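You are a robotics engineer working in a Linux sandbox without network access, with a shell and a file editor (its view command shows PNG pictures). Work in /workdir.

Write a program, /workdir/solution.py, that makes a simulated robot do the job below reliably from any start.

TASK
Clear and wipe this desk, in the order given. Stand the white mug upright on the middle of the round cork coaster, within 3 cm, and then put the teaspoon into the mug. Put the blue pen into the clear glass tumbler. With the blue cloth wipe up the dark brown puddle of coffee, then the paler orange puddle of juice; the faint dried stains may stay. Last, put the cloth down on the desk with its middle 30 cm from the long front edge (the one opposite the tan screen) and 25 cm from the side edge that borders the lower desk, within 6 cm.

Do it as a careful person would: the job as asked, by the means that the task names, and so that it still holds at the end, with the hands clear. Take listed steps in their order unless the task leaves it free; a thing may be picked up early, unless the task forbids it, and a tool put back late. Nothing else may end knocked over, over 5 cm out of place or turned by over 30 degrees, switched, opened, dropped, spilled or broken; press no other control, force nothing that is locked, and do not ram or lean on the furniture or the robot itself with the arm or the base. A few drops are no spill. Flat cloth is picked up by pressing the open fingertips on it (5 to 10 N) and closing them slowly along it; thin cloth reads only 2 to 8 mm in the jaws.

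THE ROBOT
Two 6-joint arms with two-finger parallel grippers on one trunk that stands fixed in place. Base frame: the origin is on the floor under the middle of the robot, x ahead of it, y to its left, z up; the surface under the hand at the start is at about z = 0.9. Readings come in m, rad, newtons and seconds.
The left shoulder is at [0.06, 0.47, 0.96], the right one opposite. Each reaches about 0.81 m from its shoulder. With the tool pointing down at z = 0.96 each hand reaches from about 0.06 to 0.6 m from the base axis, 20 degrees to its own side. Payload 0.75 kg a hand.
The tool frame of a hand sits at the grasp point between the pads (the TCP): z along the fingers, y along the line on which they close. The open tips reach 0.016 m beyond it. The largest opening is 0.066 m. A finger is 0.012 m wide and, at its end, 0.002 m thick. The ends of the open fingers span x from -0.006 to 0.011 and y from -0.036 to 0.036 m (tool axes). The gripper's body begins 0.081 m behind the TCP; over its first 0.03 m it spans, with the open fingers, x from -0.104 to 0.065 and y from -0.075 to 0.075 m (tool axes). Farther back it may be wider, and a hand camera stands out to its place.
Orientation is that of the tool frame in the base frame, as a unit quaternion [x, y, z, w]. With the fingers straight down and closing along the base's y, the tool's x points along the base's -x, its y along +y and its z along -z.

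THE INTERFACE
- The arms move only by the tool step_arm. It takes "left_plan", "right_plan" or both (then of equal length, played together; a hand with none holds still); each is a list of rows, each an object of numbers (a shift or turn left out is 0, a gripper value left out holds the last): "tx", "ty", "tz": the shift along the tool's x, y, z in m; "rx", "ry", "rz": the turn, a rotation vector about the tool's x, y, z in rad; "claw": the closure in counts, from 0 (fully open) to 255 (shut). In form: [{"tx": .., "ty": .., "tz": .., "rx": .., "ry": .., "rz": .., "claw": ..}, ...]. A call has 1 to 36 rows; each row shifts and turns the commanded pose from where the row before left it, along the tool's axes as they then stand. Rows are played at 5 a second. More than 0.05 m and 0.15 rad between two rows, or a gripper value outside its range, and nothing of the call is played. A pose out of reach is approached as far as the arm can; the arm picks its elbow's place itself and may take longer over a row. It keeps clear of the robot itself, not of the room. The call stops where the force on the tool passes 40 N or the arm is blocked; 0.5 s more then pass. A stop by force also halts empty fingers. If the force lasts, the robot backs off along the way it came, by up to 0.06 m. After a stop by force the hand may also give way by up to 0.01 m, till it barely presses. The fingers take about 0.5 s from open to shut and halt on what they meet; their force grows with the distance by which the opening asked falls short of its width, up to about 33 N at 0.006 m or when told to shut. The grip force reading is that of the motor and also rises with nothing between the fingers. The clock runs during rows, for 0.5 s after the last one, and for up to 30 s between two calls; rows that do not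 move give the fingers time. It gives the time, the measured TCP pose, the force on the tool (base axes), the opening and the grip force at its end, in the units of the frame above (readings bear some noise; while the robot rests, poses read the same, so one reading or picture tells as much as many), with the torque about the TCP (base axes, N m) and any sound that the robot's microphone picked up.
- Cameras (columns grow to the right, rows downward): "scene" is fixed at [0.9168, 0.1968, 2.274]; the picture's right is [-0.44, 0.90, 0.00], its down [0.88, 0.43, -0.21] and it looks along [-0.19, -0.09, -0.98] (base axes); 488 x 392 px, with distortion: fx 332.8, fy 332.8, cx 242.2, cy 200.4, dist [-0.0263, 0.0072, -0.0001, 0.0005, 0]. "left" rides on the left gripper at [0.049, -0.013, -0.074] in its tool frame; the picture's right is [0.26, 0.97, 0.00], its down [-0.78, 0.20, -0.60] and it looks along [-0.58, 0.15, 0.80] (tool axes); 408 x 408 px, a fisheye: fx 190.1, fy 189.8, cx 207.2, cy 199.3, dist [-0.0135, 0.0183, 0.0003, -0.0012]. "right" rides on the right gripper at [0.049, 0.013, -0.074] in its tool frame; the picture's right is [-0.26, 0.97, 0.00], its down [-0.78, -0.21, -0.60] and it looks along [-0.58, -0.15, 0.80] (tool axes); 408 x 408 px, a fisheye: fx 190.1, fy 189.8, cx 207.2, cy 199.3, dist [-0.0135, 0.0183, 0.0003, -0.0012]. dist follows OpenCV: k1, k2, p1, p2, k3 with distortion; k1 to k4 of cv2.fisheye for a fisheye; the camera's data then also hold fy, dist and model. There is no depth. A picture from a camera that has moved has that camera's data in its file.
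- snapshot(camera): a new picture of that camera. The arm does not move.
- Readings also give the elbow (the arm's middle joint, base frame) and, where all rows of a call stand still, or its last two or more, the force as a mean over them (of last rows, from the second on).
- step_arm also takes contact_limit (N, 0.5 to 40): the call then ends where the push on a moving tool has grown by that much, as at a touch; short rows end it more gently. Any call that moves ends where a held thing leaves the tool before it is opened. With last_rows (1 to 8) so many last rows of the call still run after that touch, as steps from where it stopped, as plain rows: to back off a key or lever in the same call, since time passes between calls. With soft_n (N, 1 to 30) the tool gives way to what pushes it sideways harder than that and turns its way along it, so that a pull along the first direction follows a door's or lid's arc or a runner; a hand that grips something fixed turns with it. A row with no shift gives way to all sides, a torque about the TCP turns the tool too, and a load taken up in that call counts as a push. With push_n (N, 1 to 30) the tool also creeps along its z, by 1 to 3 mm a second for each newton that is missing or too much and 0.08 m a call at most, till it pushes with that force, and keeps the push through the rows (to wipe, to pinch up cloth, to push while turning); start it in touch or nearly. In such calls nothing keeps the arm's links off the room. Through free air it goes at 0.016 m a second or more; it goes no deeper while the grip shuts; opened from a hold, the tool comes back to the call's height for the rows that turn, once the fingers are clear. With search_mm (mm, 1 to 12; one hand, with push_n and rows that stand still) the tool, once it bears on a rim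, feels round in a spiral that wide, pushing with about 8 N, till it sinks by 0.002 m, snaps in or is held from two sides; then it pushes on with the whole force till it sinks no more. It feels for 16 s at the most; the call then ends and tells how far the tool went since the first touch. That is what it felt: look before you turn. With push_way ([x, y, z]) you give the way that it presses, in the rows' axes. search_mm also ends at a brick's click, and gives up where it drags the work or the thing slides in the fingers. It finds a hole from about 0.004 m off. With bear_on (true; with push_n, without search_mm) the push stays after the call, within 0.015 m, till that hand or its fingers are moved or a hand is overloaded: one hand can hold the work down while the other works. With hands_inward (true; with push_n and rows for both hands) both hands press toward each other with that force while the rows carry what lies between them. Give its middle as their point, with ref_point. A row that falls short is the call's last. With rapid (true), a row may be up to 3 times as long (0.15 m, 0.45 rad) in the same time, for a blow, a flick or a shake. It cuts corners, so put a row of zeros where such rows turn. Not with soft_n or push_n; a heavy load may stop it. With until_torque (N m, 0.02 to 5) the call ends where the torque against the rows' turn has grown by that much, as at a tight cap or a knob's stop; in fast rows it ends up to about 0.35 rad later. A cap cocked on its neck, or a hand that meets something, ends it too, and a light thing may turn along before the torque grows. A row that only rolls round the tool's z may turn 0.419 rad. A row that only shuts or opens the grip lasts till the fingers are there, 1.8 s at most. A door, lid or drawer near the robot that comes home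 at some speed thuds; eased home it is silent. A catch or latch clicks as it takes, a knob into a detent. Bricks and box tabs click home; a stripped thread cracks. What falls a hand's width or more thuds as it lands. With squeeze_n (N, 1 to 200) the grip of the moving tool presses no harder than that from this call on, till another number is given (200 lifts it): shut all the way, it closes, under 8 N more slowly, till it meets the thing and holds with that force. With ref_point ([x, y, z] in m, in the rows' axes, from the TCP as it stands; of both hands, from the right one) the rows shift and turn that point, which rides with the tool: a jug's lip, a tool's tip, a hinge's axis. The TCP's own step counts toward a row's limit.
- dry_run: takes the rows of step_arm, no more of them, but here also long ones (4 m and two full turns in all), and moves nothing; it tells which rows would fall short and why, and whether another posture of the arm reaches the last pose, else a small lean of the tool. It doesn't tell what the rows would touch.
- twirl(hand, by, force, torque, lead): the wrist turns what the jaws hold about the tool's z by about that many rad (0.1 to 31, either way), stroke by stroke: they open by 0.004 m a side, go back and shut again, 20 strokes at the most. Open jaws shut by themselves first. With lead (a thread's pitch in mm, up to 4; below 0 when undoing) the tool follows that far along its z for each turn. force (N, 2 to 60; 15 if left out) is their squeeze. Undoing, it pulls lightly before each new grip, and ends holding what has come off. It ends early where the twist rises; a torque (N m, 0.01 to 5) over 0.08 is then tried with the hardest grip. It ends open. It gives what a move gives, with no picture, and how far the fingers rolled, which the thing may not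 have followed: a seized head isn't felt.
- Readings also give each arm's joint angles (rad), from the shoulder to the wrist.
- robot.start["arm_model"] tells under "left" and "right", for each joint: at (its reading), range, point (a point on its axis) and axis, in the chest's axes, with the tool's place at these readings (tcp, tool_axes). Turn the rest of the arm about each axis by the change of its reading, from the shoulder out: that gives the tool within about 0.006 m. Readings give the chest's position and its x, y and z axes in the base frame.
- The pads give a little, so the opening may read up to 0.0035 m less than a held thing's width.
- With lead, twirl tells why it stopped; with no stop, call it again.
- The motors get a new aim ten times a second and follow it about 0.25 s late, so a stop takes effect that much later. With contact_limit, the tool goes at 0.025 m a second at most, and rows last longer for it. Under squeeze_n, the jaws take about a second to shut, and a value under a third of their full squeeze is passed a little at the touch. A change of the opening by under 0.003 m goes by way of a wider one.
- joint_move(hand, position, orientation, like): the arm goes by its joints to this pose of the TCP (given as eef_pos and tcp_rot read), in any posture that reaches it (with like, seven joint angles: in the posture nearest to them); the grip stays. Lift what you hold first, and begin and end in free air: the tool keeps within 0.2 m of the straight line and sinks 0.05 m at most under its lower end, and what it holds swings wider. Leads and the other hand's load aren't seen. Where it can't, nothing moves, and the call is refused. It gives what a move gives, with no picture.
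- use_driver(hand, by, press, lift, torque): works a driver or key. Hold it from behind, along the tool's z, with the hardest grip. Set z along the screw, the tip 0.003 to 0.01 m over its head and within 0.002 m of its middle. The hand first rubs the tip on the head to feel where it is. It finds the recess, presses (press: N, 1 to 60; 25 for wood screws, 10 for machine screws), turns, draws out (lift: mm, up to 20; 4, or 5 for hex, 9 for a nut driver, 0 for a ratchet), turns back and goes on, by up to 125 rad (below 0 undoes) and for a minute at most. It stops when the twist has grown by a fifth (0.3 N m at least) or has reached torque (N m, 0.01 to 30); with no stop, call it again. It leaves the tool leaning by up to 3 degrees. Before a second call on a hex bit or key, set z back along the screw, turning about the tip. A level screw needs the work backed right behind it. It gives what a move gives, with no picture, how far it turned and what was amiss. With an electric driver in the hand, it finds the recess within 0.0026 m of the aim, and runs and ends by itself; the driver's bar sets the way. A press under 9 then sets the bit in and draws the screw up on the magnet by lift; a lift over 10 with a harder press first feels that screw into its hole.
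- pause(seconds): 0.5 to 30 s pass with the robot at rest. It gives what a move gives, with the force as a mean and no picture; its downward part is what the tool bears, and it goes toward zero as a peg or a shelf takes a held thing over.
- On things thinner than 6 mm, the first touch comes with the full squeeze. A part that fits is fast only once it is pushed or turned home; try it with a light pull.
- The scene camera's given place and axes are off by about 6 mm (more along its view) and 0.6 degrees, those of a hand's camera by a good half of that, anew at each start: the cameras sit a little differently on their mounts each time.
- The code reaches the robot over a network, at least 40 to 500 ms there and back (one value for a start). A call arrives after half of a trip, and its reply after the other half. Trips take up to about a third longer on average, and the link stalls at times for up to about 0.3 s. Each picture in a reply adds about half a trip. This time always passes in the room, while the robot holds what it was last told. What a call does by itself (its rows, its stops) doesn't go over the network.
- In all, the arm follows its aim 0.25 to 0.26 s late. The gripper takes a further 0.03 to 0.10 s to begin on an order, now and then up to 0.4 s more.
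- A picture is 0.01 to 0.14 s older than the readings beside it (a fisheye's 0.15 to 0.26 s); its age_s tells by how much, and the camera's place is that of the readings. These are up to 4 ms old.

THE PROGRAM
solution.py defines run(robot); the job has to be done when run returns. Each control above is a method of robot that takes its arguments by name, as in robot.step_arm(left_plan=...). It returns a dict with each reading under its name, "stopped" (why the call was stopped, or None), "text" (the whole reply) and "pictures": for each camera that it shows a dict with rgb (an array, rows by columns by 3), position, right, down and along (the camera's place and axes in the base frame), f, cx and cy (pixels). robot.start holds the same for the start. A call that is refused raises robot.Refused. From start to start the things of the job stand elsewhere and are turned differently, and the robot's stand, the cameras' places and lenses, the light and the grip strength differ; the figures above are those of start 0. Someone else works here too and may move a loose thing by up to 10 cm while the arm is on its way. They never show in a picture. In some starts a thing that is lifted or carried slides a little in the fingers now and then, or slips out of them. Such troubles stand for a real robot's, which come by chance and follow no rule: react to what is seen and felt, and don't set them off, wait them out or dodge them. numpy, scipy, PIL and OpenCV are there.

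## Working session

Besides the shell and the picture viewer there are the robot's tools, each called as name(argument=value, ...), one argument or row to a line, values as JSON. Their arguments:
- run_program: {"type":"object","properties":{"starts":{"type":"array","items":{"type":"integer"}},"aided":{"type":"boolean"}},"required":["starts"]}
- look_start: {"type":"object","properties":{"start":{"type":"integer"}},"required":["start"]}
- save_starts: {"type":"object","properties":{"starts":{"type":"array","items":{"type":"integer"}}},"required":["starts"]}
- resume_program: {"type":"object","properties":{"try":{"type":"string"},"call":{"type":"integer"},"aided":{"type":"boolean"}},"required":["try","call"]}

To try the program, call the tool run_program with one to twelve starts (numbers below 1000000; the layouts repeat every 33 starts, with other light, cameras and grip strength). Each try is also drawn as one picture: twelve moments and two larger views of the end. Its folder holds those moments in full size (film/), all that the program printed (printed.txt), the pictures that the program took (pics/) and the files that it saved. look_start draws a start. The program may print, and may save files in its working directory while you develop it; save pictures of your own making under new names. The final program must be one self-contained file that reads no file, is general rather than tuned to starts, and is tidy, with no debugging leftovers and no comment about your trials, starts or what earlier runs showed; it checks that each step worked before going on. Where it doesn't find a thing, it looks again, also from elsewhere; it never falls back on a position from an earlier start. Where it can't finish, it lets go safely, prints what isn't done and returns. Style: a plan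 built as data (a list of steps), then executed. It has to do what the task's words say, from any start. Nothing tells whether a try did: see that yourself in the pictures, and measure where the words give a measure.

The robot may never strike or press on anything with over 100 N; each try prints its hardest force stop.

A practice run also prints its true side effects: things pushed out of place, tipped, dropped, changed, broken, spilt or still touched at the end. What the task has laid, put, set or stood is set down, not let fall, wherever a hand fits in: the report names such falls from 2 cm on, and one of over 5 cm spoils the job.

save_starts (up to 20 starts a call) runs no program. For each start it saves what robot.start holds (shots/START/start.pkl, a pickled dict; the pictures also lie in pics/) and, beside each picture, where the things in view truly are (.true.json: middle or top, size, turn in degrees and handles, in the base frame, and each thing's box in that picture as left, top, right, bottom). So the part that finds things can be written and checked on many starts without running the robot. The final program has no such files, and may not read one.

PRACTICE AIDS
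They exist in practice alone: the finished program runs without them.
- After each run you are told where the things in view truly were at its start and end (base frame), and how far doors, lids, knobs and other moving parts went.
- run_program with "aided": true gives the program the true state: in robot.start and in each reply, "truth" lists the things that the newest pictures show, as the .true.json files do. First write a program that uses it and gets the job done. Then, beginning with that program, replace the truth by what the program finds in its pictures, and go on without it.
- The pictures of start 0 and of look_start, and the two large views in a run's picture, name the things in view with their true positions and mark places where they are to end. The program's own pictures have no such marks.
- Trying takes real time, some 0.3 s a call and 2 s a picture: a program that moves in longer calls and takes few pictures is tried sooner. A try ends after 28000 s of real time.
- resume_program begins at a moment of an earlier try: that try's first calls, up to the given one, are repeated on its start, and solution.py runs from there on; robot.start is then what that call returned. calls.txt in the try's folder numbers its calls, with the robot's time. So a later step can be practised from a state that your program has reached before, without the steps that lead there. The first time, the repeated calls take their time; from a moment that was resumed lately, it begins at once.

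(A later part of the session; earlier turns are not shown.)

View /workdir/runs/016_start73/film.png

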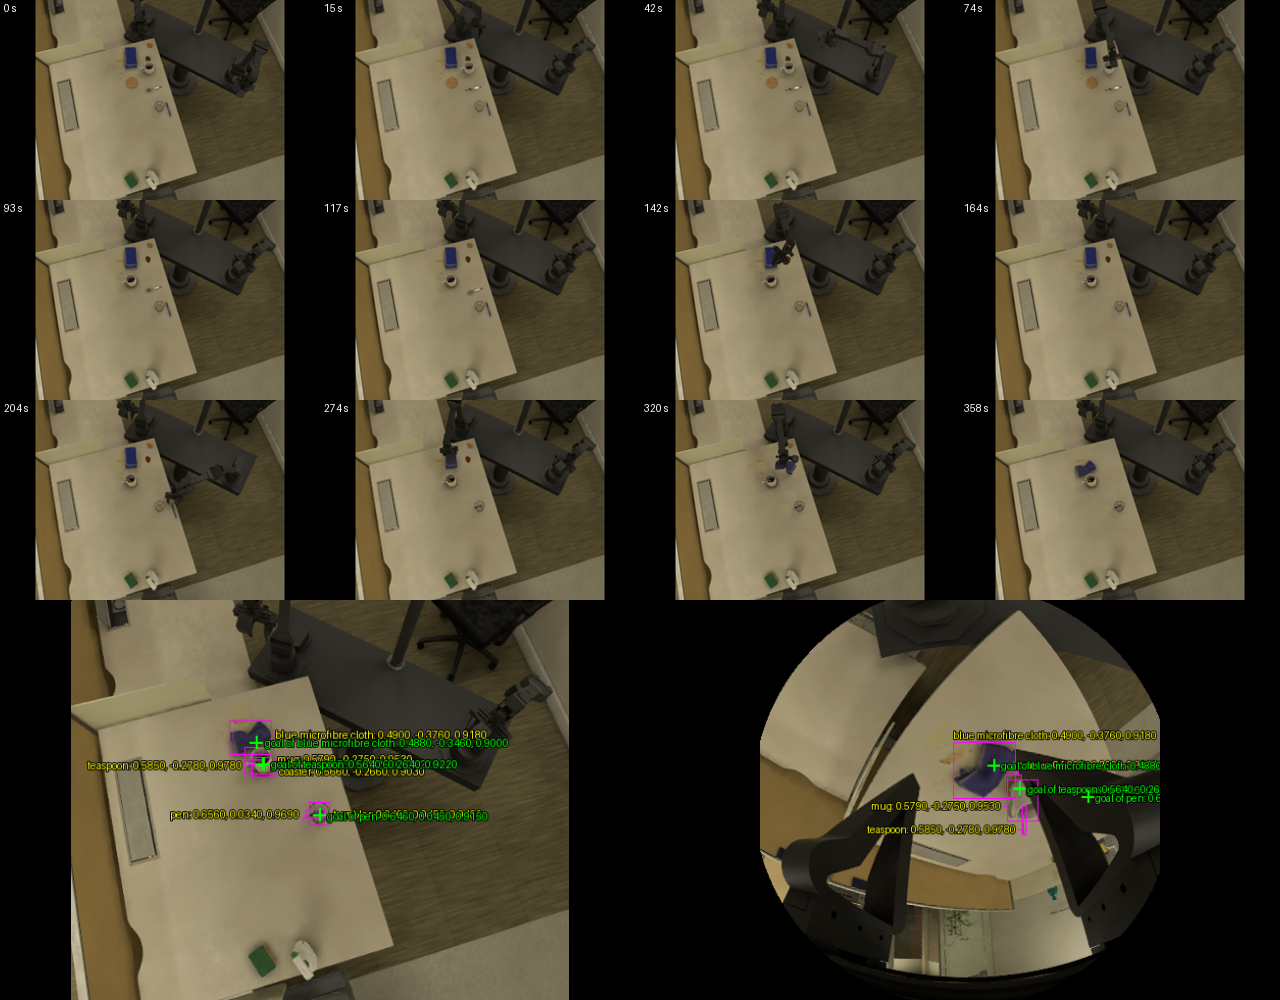

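```bash
cd /workdir && wc -l src/*.py && cat src/f_arm.py
```

```text
   113 src/a_geom.py
    45 src/b_kin.py
   207 src/c_cam.py
    86 src/d_desk.py
   351 src/e_find.py
   157 src/f_arm.py
   156 src/g_calib.py
    78 src/h_room.py
   253 src/i_grips.py
    89 src/i_grips2.py
   204 src/j_cell.py
   298 src/k_skills.py
    66 src/l_plan.py
  2103 total
# ---------------------------------------------------------------------------------------------
# Moving an arm
# ---------------------------------------------------------------------------------------------
class Setback(Exception):
    """A step did not work out; the desk has to be looked at again."""


def joint_lag(q, rising, weight):
    """How far each joint's reading stays from its command after moving up or down its scale,
    by friction and under the weight (N) in the hand."""
    own = 4.4 * np.sin(q[1] + UPPER_ARM_KINK) + 4.2 * np.sin(q[1] + q[2])
    extra = weight * (UPPER_ARM * np.sin(q[1] + UPPER_ARM_KINK) + FOREARM * np.sin(q[1] + q[2]) +
                      HAND * np.sin(q[1] + q[2] + q[4]))
    when_rising = np.array([-0.002, 0.002 + 0.0055 * extra, -0.002 + 0.001 * weight, -0.004, -0.002, -0.003])
    when_falling = np.array([0.003, 0.006 + 0.0047 * own + 0.01 * extra, 0.012 + 0.001 * weight, 0.003, 0.005, 0.003])
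    return np.where(rising, when_rising, when_falling)


class Arm:
    """One arm. Poses and joint angles given to it are true ones: it takes off the calibrated
    joint offsets and leads each joint by what friction will hold back."""

    def __init__(self, robot, side):
        self.robot, self.side = robot, side
        self.offsets = np.zeros(6)
        self.take(robot.start)
        self.command = forward(side, self.reading)
        self.mount = self.command.inverse() @ View(robot.start["pictures"][side]).pose
        self.rising = np.ones(6, bool)
        self.trim = np.zeros((2, 6))
        self.lead = np.zeros(6)
        self.weight = 0.0
        self.in_step = False
        self.aim = self.q

    def take(self, reply):
        self.reading = np.delete(np.array(reply[f"{self.side}_joint angles"], float), 2)
        self.gap = reply[f"{self.side}_finger_gap"]
        self.force = np.array(reply.get(f"{self.side}_mean force") or reply[f"{self.side}_contact_force"])

    @property
    def q(self):
        return self.reading + self.offsets

    @property
    def pose(self):
        return forward(self.side, self.q)

    def send(self, rows, **options):
        for first in range(0, len(rows), 36):
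            reply = self.robot.step_arm(**{f"{self.side}_plan": rows[first:first + 36]}, **options)
            self.take(reply)
            if reply["stopped"] or "out of reach" in reply["text"]:
                self.command, self.aim = forward(self.side, self.reading), self.q
                self.lead, self.in_step = np.zeros(6), False
                raise Setback(f"the {self.side} arm stopped: {reply['stopped'] or 'out of reach'}")

    def fall_in_step(self):
        """Give the controller an absolute pose, so that its command is known again."""
        if self.in_step:
            return
        pose = forward(self.side, self.reading)
        self.take(self.robot.joint_move(hand=self.side, position=pose.p.tolist(),
                                        orientation=Rotation.from_matrix(pose.R).as_quat().tolist(),
                                        like=np.insert(self.reading, 2, 0.0).tolist()))
        self.command, self.lead, self.aim, self.in_step = pose, np.zeros(6), self.q, True

    def rows_to(self, target):
        """Rows that take the command to this pose."""
        step = self.command.inverse() @ target
        turn = turn_of(step.R)
        count = int(max(norm(step.p) / 0.049, norm(turn) / 0.148)) + 1
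        self.command = target
        return [dict(zip(("tx", "ty", "tz", "rx", "ry", "rz"), map(float, (
            *rotation(turn * i / count).T @ step.p / count, *turn / count)))) for i in range(count)]

    def follow(self, path, speed=0.2, gap=None, free=True, rest=0):
        """Move along joint waypoints. `free` says that the tool touches nothing at the end."""
        self.fall_in_step()
        path = np.vstack([self.q if free else self.aim, path])
        poses = [forward(self.side, q) for q in path]
        effort = np.cumsum([0] + [max(norm(b.p - a.p), 0.33 * norm(turn_of(a.R.T @ b.R))) + 1e-9
                                  for a, b in zip(poses, poses[1:])])
        count = int(np.ceil(effort[-1] / (speed * 0.2)))
        pace = np.minimum(np.minimum(np.arange(count + 2), np.arange(count + 2)[::-1]) + 1, 3.0) \
            if count > 2 else np.ones(count)
        marks = np.cumsum(pace) / pace.sum() * effort[-1]
        rows, turning_point, asked = [], path[0].copy(), np.zeros(6, bool)
        for q in np.stack([np.interp(marks, effort, column) for column in path.T], 1):
            moved = np.abs(q - turning_point) > 0.003
            self.rising = np.where(moved, q > turning_point, self.rising)
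            turning_point, asked = np.where(moved, q, turning_point), asked | moved
            lag = joint_lag(q, self.rising, self.weight) + np.where(self.rising, *self.trim)
            self.lead = np.where(asked, -lag, self.lead)
            order = np.clip(q - self.offsets + self.lead, JOINT_MIN - 0.01, JOINT_MAX)
            rows += self.rows_to(forward(self.side, order))
        if gap is not None:
            rows[0]["claw"] = claw_for(gap)
        self.aim = path[-1]
        self.send(rows + [{"tx": 0.0}] * rest)
        if free:
            for row, direction in zip(self.trim, (self.rising, ~self.rising)):
                row += 0.7 * np.clip(self.q - self.aim, -0.015, 0.015) * (asked & direction)
            self.trim = np.clip(self.trim, -0.03, 0.03)

    def line(self, start, end):
        """Joint waypoints of a straight move; None where it leaves the reach."""
        turn = turn_of(end.R @ start.R.T)
        count = int(max(norm(end.p - start.p) / 0.01, norm(turn) / 0.05)) + 1
        path = [joints_for(self.side, start.moved((end.p - start.p) * s, turn * s))
                for s in np.arange(1, count + 1) / count]
        return None if any(q is None or not within_limits(q) for q in path) else np.array(path)

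    def glide(self, end, speed=0.1, gap=None, free=True, rest=0):
        """Move in a straight line."""
        path = self.line(self.pose if free else forward(self.side, self.aim), end)
        if path is None:
            raise Setback(f"the {self.side} arm cannot reach that far")
        self.follow(path, speed, gap, free, rest)

    def withdraw(self, *shifts):
        """Move by the first of these shifts that is within reach."""
        for shift in shifts:
            path = self.line(self.pose, self.pose.moved(shift))
            if path is not None:
                return self.follow(path, 0.07)

    def touch(self, pose, way=-UP, ease=True):
        """Go to a pose and on along the way, till the tool no longer follows or is pushed back.
        Tells whether it has met something; `ease` then takes the push off again."""
        friction = max(-self.force @ way, 6.5)
        for beyond in np.arange(0, 0.034, 0.003):
            before = self.pose.p
            self.glide(pose.moved(beyond * way), 0.03, free=False)
            short = (pose.p - self.pose.p) @ way + beyond
            stalled = (self.pose.p - before) @ way < 0.0012 and short > 0.004
            if stalled or (short > 0.0015 and -self.force @ way > friction + 6):
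                if ease:
                    self.send(self.rows_to(self.command.moved(-min(short - 0.001, 0.004) * way)))
                return True
        return False

    def grip(self, gap, steps=1, rest=2, **options):
        """Open or shut the jaws to this gap, in so many rows."""
        claws = np.linspace(claw_for(self.gap), claw_for(gap), steps + 1)[1:]
        self.send([{"claw": int(round(c))} for c in claws] + [{"tx": 0.0}] * rest, **options)


def claw_for(gap):
    return int(np.clip(round(255 * (1 - gap / FULL_GAP)), 0, 255))


def within_limits(q, margin=0.0):
    return bool(np.all(q >= JOINT_MIN + margin * np.array([1, 1, 0.2, 1, 1, 1])) and
                np.all(q <= JOINT_MAX - margin * np.array([1, 0.2, 1, 1, 0.5, 1])))
```

```bash
cd /workdir && cat src/k_skills.py
```

```text
# ---------------------------------------------------------------------------------------------
# Handling things
# ---------------------------------------------------------------------------------------------
HELD_GAPS = {"mug": (0.002, 0.02), "spoon": (0.001, 0.02), "pen": (0.004, 0.02), "cloth": (0.002, 0.05)}


def hover(name, grip):
    """The tool's pose from which it comes down on a thing."""
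    return grip.grasp.moved(CLOTH_LIFT * UP) if name == "cloth" else backed_off(grip.grasp)


def lifted(name, grip):
    return raised(grip.side, grip.rest, mug_lift(grip.rest)) if name == "mug" else hover(name, grip)


def doubt(cell, name):
    """A thing does not show from close by: have the desk looked at afresh, unless that has just
    been done for this reason and has shown it at the same place again."""
    known, doubted = cell.things[name], cell.doubted.pop(name, None)
    if not (doubted and same_place(name, doubted, known)):
        cell.doubted[name] = known
        raise Setback(f"the {name} does not show where it was")


def reach_for(cell, name, plan):
    """Plan a grip, bring the hand over the thing and see that it is still there."""
    for _ in range(3):
        grip = plan()
        if grip is None:
            raise Setback(f"no way to take the {name} was found")
        cell.grip = grip
        cell.park(*(arm for arm in cell.arms.values() if arm is not cell.arm))
        cell.travel(cell.arm, joints_for(grip.side, hover(name, grip)), grip.gap)
        known, seen = cell.things[name], cell.glance(name)
        if seen is known:
            return grip
        if not (seen and in_line(name, seen, known)):
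            break
        cell.things[name] = seen
    doubt(cell, name)
    return grip


def take(cell, name, steps=4):
    """Shut the jaws on a thing and lift it."""
    cell.arm.grip(0.0, steps)
    cell.bear(name)
    check_hold(cell)
    del cell.things[name]
    cell.arm.glide(lifted(name, cell.grip), 0.05)
    check_hold(cell)


def holds(cell):
    least, most = HELD_GAPS[cell.load]
    return least < cell.arm.gap < most


def check_hold(cell):
    if not holds(cell):
        raise Setback(f"the {cell.load} is not in the hand")


def carry(cell, end):
    """Take the load to this pose of the tool: a mug or a cloth over the desk, no higher than it takes."""
    arm, room, load, start = cell.arm, cell.room(), cell.load_points(), cell.arm.pose
    across = at_height(leftward(unit((end.p - start.p)[:2])), 0)
    middle = start.moved((end.p - start.p) / 2, turn_of(end.R @ start.R.T) / 2)
    detours = sorted(product((0, 0.012, 0.03, 0.1, 0.14), (0, 0.03, -0.03, 0.06, -0.06, 0.1, -0.1)),
                     key=lambda detour: 6 * detour[0] + abs(detour[1]))
    for rise, aside in detours if cell.load not in STICKS else ():
        corners = start, start.moved(rise * UP), middle.moved(rise * UP + aside * across), end.moved(rise * UP), end
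        legs = [arm.line(a, b) for a, b in zip(corners, corners[1:])]
        if all(leg is not None for leg in legs) and (not aside or cell.desk.inset(corners[2].p[:2]) > 0.07):
            clear = [room.clearance(arm.side, q, arm.gap, load, touching=True) for q in np.vstack(legs)]
            if min(clear) > min(0.018, clear[0], clear[-1]) - 0.003:
                arm.follow(np.vstack(legs), 0.1, rest=1)
                break
    else:
        cell.travel(arm, joints_for(arm.side, end), speed=0.15)
    check_hold(cell)


def approach(cell, name, over):
    """Carry the load to this pose, with a look at the thing of that name a little short of it and
    another there. Gives the thing as it showed, and stops where it shows elsewhere."""
    way = at_height(cell.arm.pose.p - over.p, 0)
    short = over.moved(min(0.06, norm(way)) * unit(way)) if cell.load == "mug" else backed_off(over, 0.06, 0.0)
    free = np.isfinite(strain(cell.room(), cell.grip.side, [short], cell.arm.gap, cell.load_points()))
    seen = None
    for stop in (short, over) if free else (over,):
        carry(cell, stop)
        seen = cell.glance(name) or seen
        if seen and seen is not cell.things[name]:
            break
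    return seen


def bring_to(cell, name, plan):
    """Carry the load over the thing of that name, wherever it shows by then. Gives the tool's
    poses over it and down at it."""
    (over, down), rise = cell.grip.delivery, 0.0
    for _ in range(4):
        seen = approach(cell, name, over)
        if seen is None:
            doubt(cell, name)
        if seen is None or seen is cell.things[name]:
            return over, down
        if cell.load == "mug" and abs(norm(seen.xy - cell.carried().xy) - MUG_RADIUS - COASTER_RADIUS) < 0.015:
            rise = 0.012
            cell.arm.withdraw(rise * UP)
        cell.things[name] = seen
        cost, (over, down) = plan(cell.room(), cell.grip, seen)
        if not np.isfinite(cost):
            break
        over = raised(cell.grip.side, over, rise)
    raise Setback(f"the {name} is not where it was")


def lower(cell, down, way=-UP, ease=True):
    """Bring the hand down till it or its load meets something."""
    cell.arm.glide(down.moved(-0.012 * way), 0.05)
    return cell.arm.touch(down, way, ease)


def slide(cell, poses, speed):
    """Go through these poses, pressing on the desk as the hand does at the first."""
    arm = cell.arm
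    pressed = (forward(arm.side, arm.aim).p[2] - poses[0].p[2]) * UP
    legs = [arm.line(a.moved(pressed), b.moved(pressed)) for a, b in zip(poses, poses[1:])]
    if any(leg is None for leg in legs):
        raise Setback(f"the {arm.side} arm cannot reach that far")
    arm.follow(np.vstack(legs), speed, free=False)


def let_go(cell, gap, back, up):
    """Open the jaws and draw the hand back and up."""
    arm = cell.arm
    arm.grip(gap, 4)
    if cell.load in ("mug", *STICKS) and cell.load not in cell.in_cups:
        cell.things[cell.load] = cell.carried()
    cell.bear(None)
    arm.withdraw(up * UP - back * arm.pose.R[:, 2], -0.05 * arm.pose.R[:, 2], up * UP)
    arm.withdraw(0.03 * (UP - arm.pose.R[:, 2]), -0.04 * arm.pose.R[:, 2])


def set_down(cell, over, down):
    carry(cell, over)
    lower(cell, down)
    let_go(cell, cell.grip.gap, 0.03, 0.04)


def recover(cell):
    """Come to rest after a setback: put back what is held, open the hand and draw it clear."""
    if cell.grip is None:
        return
    arm = cell.arm
    if cell.load and holds(cell):
        lowest = arm.pose.apply(cell.load_points())[:, 2].min()
        upright_stick = cell.load in STICKS and abs((arm.pose @ cell.grip.held).R[2, 0]) > 0.7
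        rise = DESK_Z + (MUG_HEIGHT + 0.03 if upright_stick else 0.018) - lowest
        if rise > 0.005:
            arm.withdraw(rise * UP)
        set_down(cell, lifted(cell.load, cell.grip), cell.grip.rest)
    elif cell.load or arm.pose.p[2] < DESK_Z + LOOSE_HEIGHT:
        let_go(cell, max(arm.gap, cell.grip.gap), 0.03, 0.04)


# ---------------------------------------------------------------------------------------------
# The steps of the job, and how each is checked. A check gives None where it cannot tell.
# ---------------------------------------------------------------------------------------------
def stand_mug(cell):
    grip = reach_for(cell, "mug", lambda: plan_mug(cell.room("mug"), cell.things["mug"], cell.things["coaster"]))
    cell.arm.glide(grip.grasp, 0.06)
    if norm(cell.arm.pose.p - grip.grasp.p) > 0.014:
        raise Setback("the fingers did not get over the mug's rim")
    take(cell, "mug")
    over, down = bring_to(cell, "coaster", stand_on)
    if not lower(cell, down, unit(down.p - over.p)):
        raise Setback("the mug did not come to stand")
    let_go(cell, MUG_GAP, 0.03, 0.04)
    cell.survey()


def mug_stands(cell):
    if {"mug", "coaster"} <= set(cell.things):
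        mug, coaster = cell.things["mug"], cell.things["coaster"]
        off = norm(mug.xy + 0.006 * heading(mug.angle) - coaster.xy)
        if not 0.018 < off < 0.027:
            return off <= 0.018
    return None


def put_into(name, cup, cell):
    """Put a stick into its cup, or else bring it to lie where that can be done."""
    grip = reach_for(cell, name, lambda: plan_stick(cell.room(name), cell.things[name], cell.things[cup], name == "pen",
                                                    free_spots(cell.desk, cell.things, name)))
    lower(cell, grip.grasp, ease=grip.purpose != "nudge")
    if grip.purpose == "nudge":
        slide(cell, (grip.grasp, *grip.delivery), 0.04)
        let_go(cell, 0.0, 0.0, 0.04)
    elif grip.purpose == "relay":
        take(cell, name)
        set_down(cell, *grip.delivery)
    else:
        take(cell, name)
        return insert(cell, name, cup)
    cell.survey()


def insert(cell, name, cup):
    """Stand the held stick in the cup. Whether it was let go or has slipped, see where it is then."""
    before = cell.scene
    try:
        over, down = bring_to(cell, cup, insert_into)
        lower(cell, down, unit(down.p - over.p))
    except Setback as trouble:
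        if holds(cell):
            raise
        print(f"On the way to the {cup}: {trouble}")
    delivered = holds(cell)
    cell.in_cups[name], cell.things[cup].filled = cup, True
    let_go(cell, 0.03, 0.05, 0.02)
    cell.survey()
    astray = find_things(cell.scene, cell.desk, [name], cell.cups | cell.things).get(name)
    shows_inside = change_at(before, cell.scene, cell.cups[cup]) > 6e-5
    if not (shows_inside and not (astray and astray.score > 0.55) or delivered and not astray):
        del cell.in_cups[name]
        cell.cups[cup].filled = False
        cell.note(cell.scene)


def stands_in(name, cell):
    return name in cell.in_cups


def hold_cloth(cell):
    """Pinch the cloth up across its middle, unless it is in the hand."""
    if cell.load != "cloth":
        grip = reach_for(cell, "cloth", lambda: plan_cloth(cell.room("cloth"), cell.things, cell.desk.cloth_place))
        if not lower(cell, grip.grasp, ease=False):
            raise Setback("the fingers did not meet the cloth")
        take(cell, "cloth", 10)
    return cell.arm


def wipe(name, cell):
    arm = hold_cloth(cell)
    cost, poses = scrub_over(cell.room(), cell.grip, cell.things, name)
    if not np.isfinite(cost):
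        raise Setback(f"no way to wipe the {name} was found")
    carry(cell, poses[0])
    if not lower(cell, poses[1], ease=False):
        raise Setback("the cloth did not meet the desk")
    slide(cell, poses[1:], 0.06)
    aside = poses[0].moved(0.05 * unit(poses[1].p - poses[2].p) + 0.03 * UP)
    arm.glide(poses[-1].moved(CLOTH_LIFT * UP), 0.1)
    check_hold(cell)
    if np.isfinite(strain(cell.room(), arm.side, [aside], arm.gap, cell.load_points())):
        arm.glide(aside, 0.1)
    if is_dry(cell.puddles[name], [cell.scene_view(), cell.hand_view(arm)]):
        cell.wiped.add(name)
        del cell.things[name]


def is_dry(puddle, views):
    """Whether the views show the puddle's place, and no wet patch at or around it."""
    grid = Grid.around(puddle.xy, 0.06, 0.002)
    shown, wet = np.zeros((2, *grid.xy.shape[:2]), bool)
    for view in views:
        tone, seen = view.top(grid)
        seen &= ~morph(tone[..., 1] < -0.15, cv2.MORPH_DILATE, 2) & (grid.distance(puddle.xy) < 0.06)
        shown |= seen
        wet |= seen & (blur(tone[..., 1], 1.5) > 0.1) & (tone[..., 0] > -1.3)
    return shown[grid.distance(puddle.xy) < 0.035].mean() > 0.8 and wet.sum() * grid.cell ** 2 < 2e-4


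def is_wiped(name, cell):
    return name in cell.wiped


def lay_cloth(cell):
    arm = hold_cloth(cell)
    cost, poses = lay_at(cell.room(), cell.grip, cell.things, cell.desk.cloth_place)
    if not np.isfinite(cost):
        raise Setback("no way to lay the cloth down was found")
    carry(cell, poses[0])
    arm.glide(poses[1].moved(0.006 * UP), 0.06)
    let_go(cell, CLOTH_RELEASE_GAP, 0.05, 0.015)
    cell.survey()


def cloth_lies(cell):
    if cell.load == "cloth" or len(cell.wiped) < len(PUDDLES):
        return False
    return norm(cell.things["cloth"].xy - cell.desk.cloth_place) < 0.045 if "cloth" in cell.things else None
```

```bash
cd /workdir && cat src/j_cell.py src/l_plan.py; cat /tmp/fit.py
```

```text
# ---------------------------------------------------------------------------------------------
# The robot with what it knows of the desk
# ---------------------------------------------------------------------------------------------
FOLDED = np.array([0.0, -0.55, 1.5, 0.0, 2.0, 0.0])
LOADS = {"mug": MUG_LOAD, "spoon": STICK_LOAD, "pen": STICK_LOAD, "cloth": CLOTH_LOAD}
CUPS, STICKS = ("mug", "tumbler"), ("spoon", "pen")
SAME_PLACE = 0.012


class Cell:
    """`things` holds what the latest pictures show on the desk, `cups` where the cups showed last;
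    `load` names what `grip` holds."""

    def __init__(self, robot):
        self.robot = robot
        self.arms = {side: Arm(robot, side) for side in SHOULDER}
        self.calibration = Calibration(self.arms, View(robot.start["pictures"]["scene"]).pose)
        self.desk, self.scene, self.things, self.cups = None, None, {}, {}
        self.load, self.grip, self.prepared = None, None, False
        self.puddles, self.wiped, self.in_cups, self.doubted = {}, set(), {}, {}

    @property
    def arm(self):
        """The arm that is at work."""
        return self.arms[self.grip.side]

    def bear(self, name):
        self.load, self.arm.weight = name, MUG_WEIGHT if name == "mug" else 0.0

    def room(self, *without):
        return Room(self.desk, self.cups | self.things, (*without, self.load))

    def load_points(self):
        return self.grip.held.apply(LOADS[self.load]) if self.load else None

    def scene_view(self):
        view = View(self.robot.snapshot(camera="scene")["pictures"]["scene"])
        view.pose = self.calibration.scene_pose()
        for arm in self.arms.values():
            hide_arm(view, arm.side, arm.q, arm.gap)
        return self.finish(view)

    def hand_view(self, arm, margin=5):
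        view = View(self.robot.snapshot(camera=arm.side)["pictures"][arm.side])
        view.pose = arm.pose @ arm.mount
        hide_own_hand(view, arm.pose, arm.gap, margin)
        return self.finish(view)

    def finish(self, view):
        if self.load in STICKS:
            view.hide(self.arm.pose.apply(with_edges(self.load_points())), 8 if view.fisheye else 1)
        return view.balance(self.desk)

    def carried(self):
        """The thing in the hand, where it is now."""
        pose = self.arm.pose @ self.grip.held
        return Thing(pose.p[:2], bearing(pose.R[:, 0]), base=pose.p[2])

    def travel(self, arm, q, gap=None, speed=0.22):
        path = self.room().route(arm.side, arm.q, q, max(arm.gap, gap or 0), self.load_points())
        arm.follow(path[1:], speed, gap, rest=1)

    def parking(self, side):
        """The folded posture that hides the least of the work from the scene camera."""
        eye = self.calibration.scene_pose().p
        spots = self.desk.place(*np.meshgrid(np.arange(-0.05, 0.9, 0.05), np.arange(-0.03, 0.36, 0.05)))

        def hidden(q):
            elbow, wrist, tool = chain(side, q)
            parts = np.vstack([np.linspace(elbow, wrist, 4), tool.apply([(0, 0, -0.1), (0, 0, 0)])])
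            shadows = eye[:2] + (parts - eye)[:, :2] * ((DESK_Z - eye[2]) / (parts[:, 2:] - eye[2]))
            apart = np.linalg.norm(spots.reshape(-1, 1, 2) - shadows, axis=-1).min(1)
            return ramp(apart, 0.2, 0.08).sum() + 0.5 * abs(q[0] - 0.4)

        return min((np.r_[swing, FOLDED[1:]] for swing in np.arange(-1.0, 1.7, 0.2)), key=hidden)

    def park(self, *arms):
        for arm in arms or sorted(self.arms.values(), key=lambda arm: arm.pose.p[2]):
            q = self.parking(arm.side)
            if np.abs(arm.q - q).max() > 0.25:
                self.travel(arm, q)

    def map_desk(self):
        self.scene.pose = self.calibration.scene_pose()
        desk = find_desk(self.scene)
        if desk is not None and (desk.corner_seen or not (self.desk and self.desk.corner_seen)):
            self.desk = desk
        if self.desk is not None:
            self.things, self.puddles = {}, {}
            self.note(self.scene.balance(self.desk))
        return self.desk is not None

    def note(self, view):
        """Add what a picture shows of the things that are not yet found."""
        gone = {*self.things, *self.in_cups, self.load, "puddles" if len(self.puddles) == 2 else None}
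        self.things |= {name: puddle for name, puddle in self.puddles.items() if name not in self.wiped}
        found = find_things(view, self.desk, [name for name in SOUGHT if name not in gone], self.things)
        self.things = found | self.things
        self.puddles |= {name: self.things[name] for name in PUDDLES if name in self.things}
        self.cups |= {name: self.things[name] for name in CUPS if name in self.things}
        for name, cup in self.cups.items():
            cup.filled = name in self.in_cups.values()

    def survey(self):
        """Fold the arms away and look at the whole desk afresh."""
        self.park()
        self.scene, self.things = self.scene_view(), {}
        self.note(self.scene)

    def search(self, names):
        """Look for missing things again, with the arms elsewhere and through the hands' cameras."""
        self.note(self.scene_view())
        for arm in self.arms.values():
            for q in self.sighting_postures(arm, landmarks(self.desk, self.things), 4):
                if set(names) <= set(self.things):
                    break
                self.travel(arm, q, FULL_GAP)
                self.note(self.scene_view())
                self.note(self.hand_view(arm))
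            self.park(arm)

    def glance(self, name):
        """A thing as it shows now, at or near its known place; None if it does not show."""
        known = self.things[name]
        others = {key: thing for key, thing in self.things.items() if key != name and
                  {key, name} != {"mug", "coaster"}}
        if self.load == "mug":
            others["mug"] = self.carried()
        elsewhere = None
        for look in (partial(self.hand_view, self.arm), self.scene_view):
            seen = find_things(look(), self.desk, [name], others, known).get(name)
            if seen and same_place(name, seen, known):
                return known
            elsewhere = elsewhere or seen
            if seen and in_line(name, seen, known):
                break
        return elsewhere and replace(elsewhere, base=known.base, filled=known.filled)

    def sighting_postures(self, arm, outlines, count=6):
        """Varied postures from which the hand's camera sees much of the outlines."""
        points, _, kinds, _ = outlines
        swing = MIRROR[arm.side] * bearing(points.mean(0) - SHOULDER[arm.side])
        room, options = self.room(), []
        for q in np.random.default_rng(0).uniform((swing - 0.9, -0.6, 0.7, -0.9, 0.8, -1.7),
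                                                  (swing + 0.9, 0.6, 2.2, 0.9, 2.0, 1.7), (2500, 6)):
            tool = forward(arm.side, q)
            if 1.08 < tool.p[2] < 1.24 and room.clearance(arm.side, q, FULL_GAP) > 0.07:
                rays = tool.inverse().apply(points) - arm.mount.p
                length = np.linalg.norm(rays, axis=1)
                shown = (rays @ unit((-0.1, 0, 1)) > 0.87 * length) * ramp(length, 0.75, 0.3)
                options.append((np.sqrt(np.bincount(kinds, shown, 3)) @ (1.5, 1, 0.5), q))
        good = [q for _, q in sorted(options, key=lambda option: -option[0])[:60]]
        chosen = good[:1]
        while 0 < len(chosen) < count:
            chosen.append(max(good, key=lambda q: min(norm((q - c) * (2, 2, 1, 1, 1.5, 0.5)) for c in chosen)))
        return chosen

    def calibrate(self, arm):
        outlines, shots = landmarks(self.desk, self.things), []
        postures = self.sighting_postures(arm, outlines)
        while postures:
            postures.sort(key=lambda q: np.abs(q - arm.q).sum())
            self.travel(arm, postures.pop(0), FULL_GAP)
            shots.append((arm.reading, self.hand_view(arm, 10)))
        if shots:
            self.calibration.sight_fingers(arm.side, [view for _, view in shots], arm.gap)
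            for reading, view in shots:
                self.calibration.sight(arm.side, reading, view, outlines, 8)
            self.calibration.solve()
            self.map_desk()
            self.park(arm)

    def find_the_desk(self):
        """Map the desk, swinging the folded arms about as long as it does not show."""
        for swing in (None, 0.9, -0.3, 0.3, 1.5, -0.9):
            for arm in self.arms.values() if swing else ():
                arm.follow([np.r_[arm.q[0], FOLDED[1:]], np.r_[swing, FOLDED[1:]]], rest=1)
            self.scene = self.scene_view()
            if self.map_desk():
                return
        raise Setback("the desk is not in sight")

    def prepare(self):
        """Find the desk, and calibrate the cameras and the arms against each other."""
        self.find_the_desk()
        self.park()
        self.find_the_desk()
        for arm in sorted(self.arms.values(), key=lambda arm: norm(SHOULDER[arm.side][:2] - self.desk.corner)):
            self.calibrate(arm)
        self.survey()
        self.prepared = True


def same_place(name, seen, known):
    turned = abs(wrap(2 * (seen.angle - known.angle))) / 2 if name in (*STICKS, "cloth") else 0.0
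    return norm(seen.xy - known.xy) < SAME_PLACE * (2 if name == "cloth" else 1) and turned < 0.25


def in_line(name, seen, known):
    """Whether a stick shows where it was taken to be, but for a small shift along its length."""
    along = np.clip((seen.xy - known.xy) @ heading(known.angle), -0.03, 0.03)
    return name in STICKS and same_place(name, replace(seen, xy=seen.xy - along * heading(known.angle)), known)


# ---------------------------------------------------------------------------------------------
# The plan
# ---------------------------------------------------------------------------------------------
@dataclass(frozen=True)
class Step:
    words: str
    needs: tuple
    act: object
    check: object


PLAN = [
    Step("find the desk and calibrate", (), Cell.prepare, lambda cell: cell.prepared),
    Step("stand the mug on the coaster", ("mug", "coaster"), stand_mug, mug_stands),
    Step("put the teaspoon into the mug", ("spoon", "mug"),
         partial(put_into, "spoon", "mug"), partial(stands_in, "spoon")),
    Step("put the pen into the tumbler", ("pen", "tumbler"),
         partial(put_into, "pen", "tumbler"), partial(stands_in, "pen")),
    Step("wipe up the coffee", ("cloth", "coffee"), partial(wipe, "coffee"), partial(is_wiped, "coffee")),
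    Step("wipe up the juice", ("cloth", "juice"), partial(wipe, "juice"), partial(is_wiped, "juice")),
    Step("lay the cloth down at its place", ("cloth",), lay_cloth, cloth_lies),
]
ATTEMPTS = 8


def come_to_rest(cell):
    """Let go of everything safely, fold the arms away and look at the desk."""
    for _ in range(4):
        try:
            recover(cell)
            return cell.desk and cell.survey()
        except (Setback, cell.robot.Refused) as trouble:
            print(f"While letting go: {trouble}")


def execute(cell, plan):
    """Always work on the first step that is not seen to be done. Gives the steps left undone."""
    done, tries = {}, Counter()
    while True:
        done |= {step: verdict for step in plan if (verdict := step.check(cell)) is not None}
        undone = [step for step in plan if not done.get(step)]
        if not undone or tries[undone[0]] == ATTEMPTS:
            return undone
        step = undone[0]
        tries[step] += 1
        missing = [name for name in step.needs if name not in cell.things and name != cell.load]
        try:
            if cell.load and (missing or cell.load != "cloth" or "cloth" not in step.needs):
                come_to_rest(cell)
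            elif missing:
                cell.search(missing)
            else:
                step.act(cell)
        except (Setback, cell.robot.Refused) as trouble:
            print(f"While trying to {step.words}: {trouble}")
            come_to_rest(cell)


def run(robot):
    cell = Cell(robot)
    undone = execute(cell, PLAN)
    if undone:
        come_to_rest(cell)
        print("Not done: " + "; ".join(step.words for step in undone))
    else:
        print("The desk is cleared and wiped.")
def mug_edges(eye):
    """The curves along which a mug shows edges to an eye, in the mug's axes."""
    toward, spread = bearing(eye), np.arccos(min(MUG_RADIUS / norm(eye[:2]), 0.9))
    near = heading(toward + spread * np.linspace(-1, 1, 14)).T
    far = -heading(toward + (np.pi - spread) * np.linspace(-1, 1, 14)).T
    foot, top = at_height(FOOTR * near, FOOTZ), MUG_HEIGHT - 0.002
    left, right = [np.linspace(at_height(SIDER * near[i], 0.01), at_height(TOPR * near[i], top), 14) for i in (0, -1)]
    lip = at_height((TOPR - WALL * (eye[2] > MUG_HEIGHT)) * near, MUG_HEIGHT)
    return np.array([lip[::-1], foot, left[::-1], right, at_height(TOPR * far, top)])
FOOTR,FOOTZ,SIDER,TOPR,WALL=0.039,0.006,0.039,0.039,0.0035

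def held_mug(view, tool, expected):
    """The pose of a mug in the hand whose camera took the picture."""
    pinch = tool.apply((0.004, 0, 0.004))
    light, warmth = view.tone[..., 0], view.tone[..., 1]
    china = blur(ramp(warmth, 0.08, 0.0) * ramp(warmth, -0.45, -0.3) * ramp(light, -1.1, -0.7), 1)
    seen = view.seen.astype(np.float32)
    def posed(state):
        R = rotation(state[2:])
        return Pose(pinch + R @ (expected.p - pinch) + state[0] * UP + state[1] * tool.R[:, 1], R @ expected.R)
    def match(slopes, state):
        pose = posed(state)
        uv = view.project(pose.apply(mug_edges(pose.inverse().apply(view.pose.p))))
        along = np.gradient(uv, axis=1)
        length = np.linalg.norm(along, axis=-1) + 1e-9
        along /= length[..., None]
        inward = along[..., ::-1] * (SG, -SG)
        slope = sample(slopes, uv).reshape(*uv.shape, 2)
        across, lengthwise = (np.linalg.norm((way[..., None] * slope).sum(-2), axis=-1) for way in (inward, along))
        shown = sample(seen, uv); shown[0] = LIPW
        shown *= length
        edge = (across - 1.5*lengthwise).clip(0) / (across + 1)
        inside = sample(china, uv + 4 * inward)
        return (shown * (edge * inside + CH*inside)).sum() / (shown.sum() + LEN) - PRI * np.sum((state / (0.015, YP, 0.2, 0.2, 0.2)) ** 2)
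    def slopes(sigma,g):
        soft = blur(view.tone[..., :2] * (1, 1.5), sigma).astype(np.float32)
        return np.dstack(np.gradient(soft, axis=(1, 0))) * g
    coarse, fine = partial(match, slopes(3.0,G0)), partial(match, slopes(1.2,G1))
    starts = np.random.default_rng(0).normal((-0.003, 0, 0, 0, 0), (0.01, 0.002, 0.1, 0.1, ZR), (NST, 5))
    steps = np.array([0.003, 0.002, 0.04, 0.04, 0.06])
    fits = [climb(fine, climb(coarse, start, steps, 2)[0], steps / 3, 2) for start in sorted(starts, key=coarse)[-NS:]]
    state, score = max(fits, key=lambda fit: fit[1])
    return posed(state), score, state
ZR,NST=0.2,1500
LEN,YP=100,0.005
PRI,G0,G1,SG,LIPW,CH,NS=0.015,200,100,1,2,0.0,10
```

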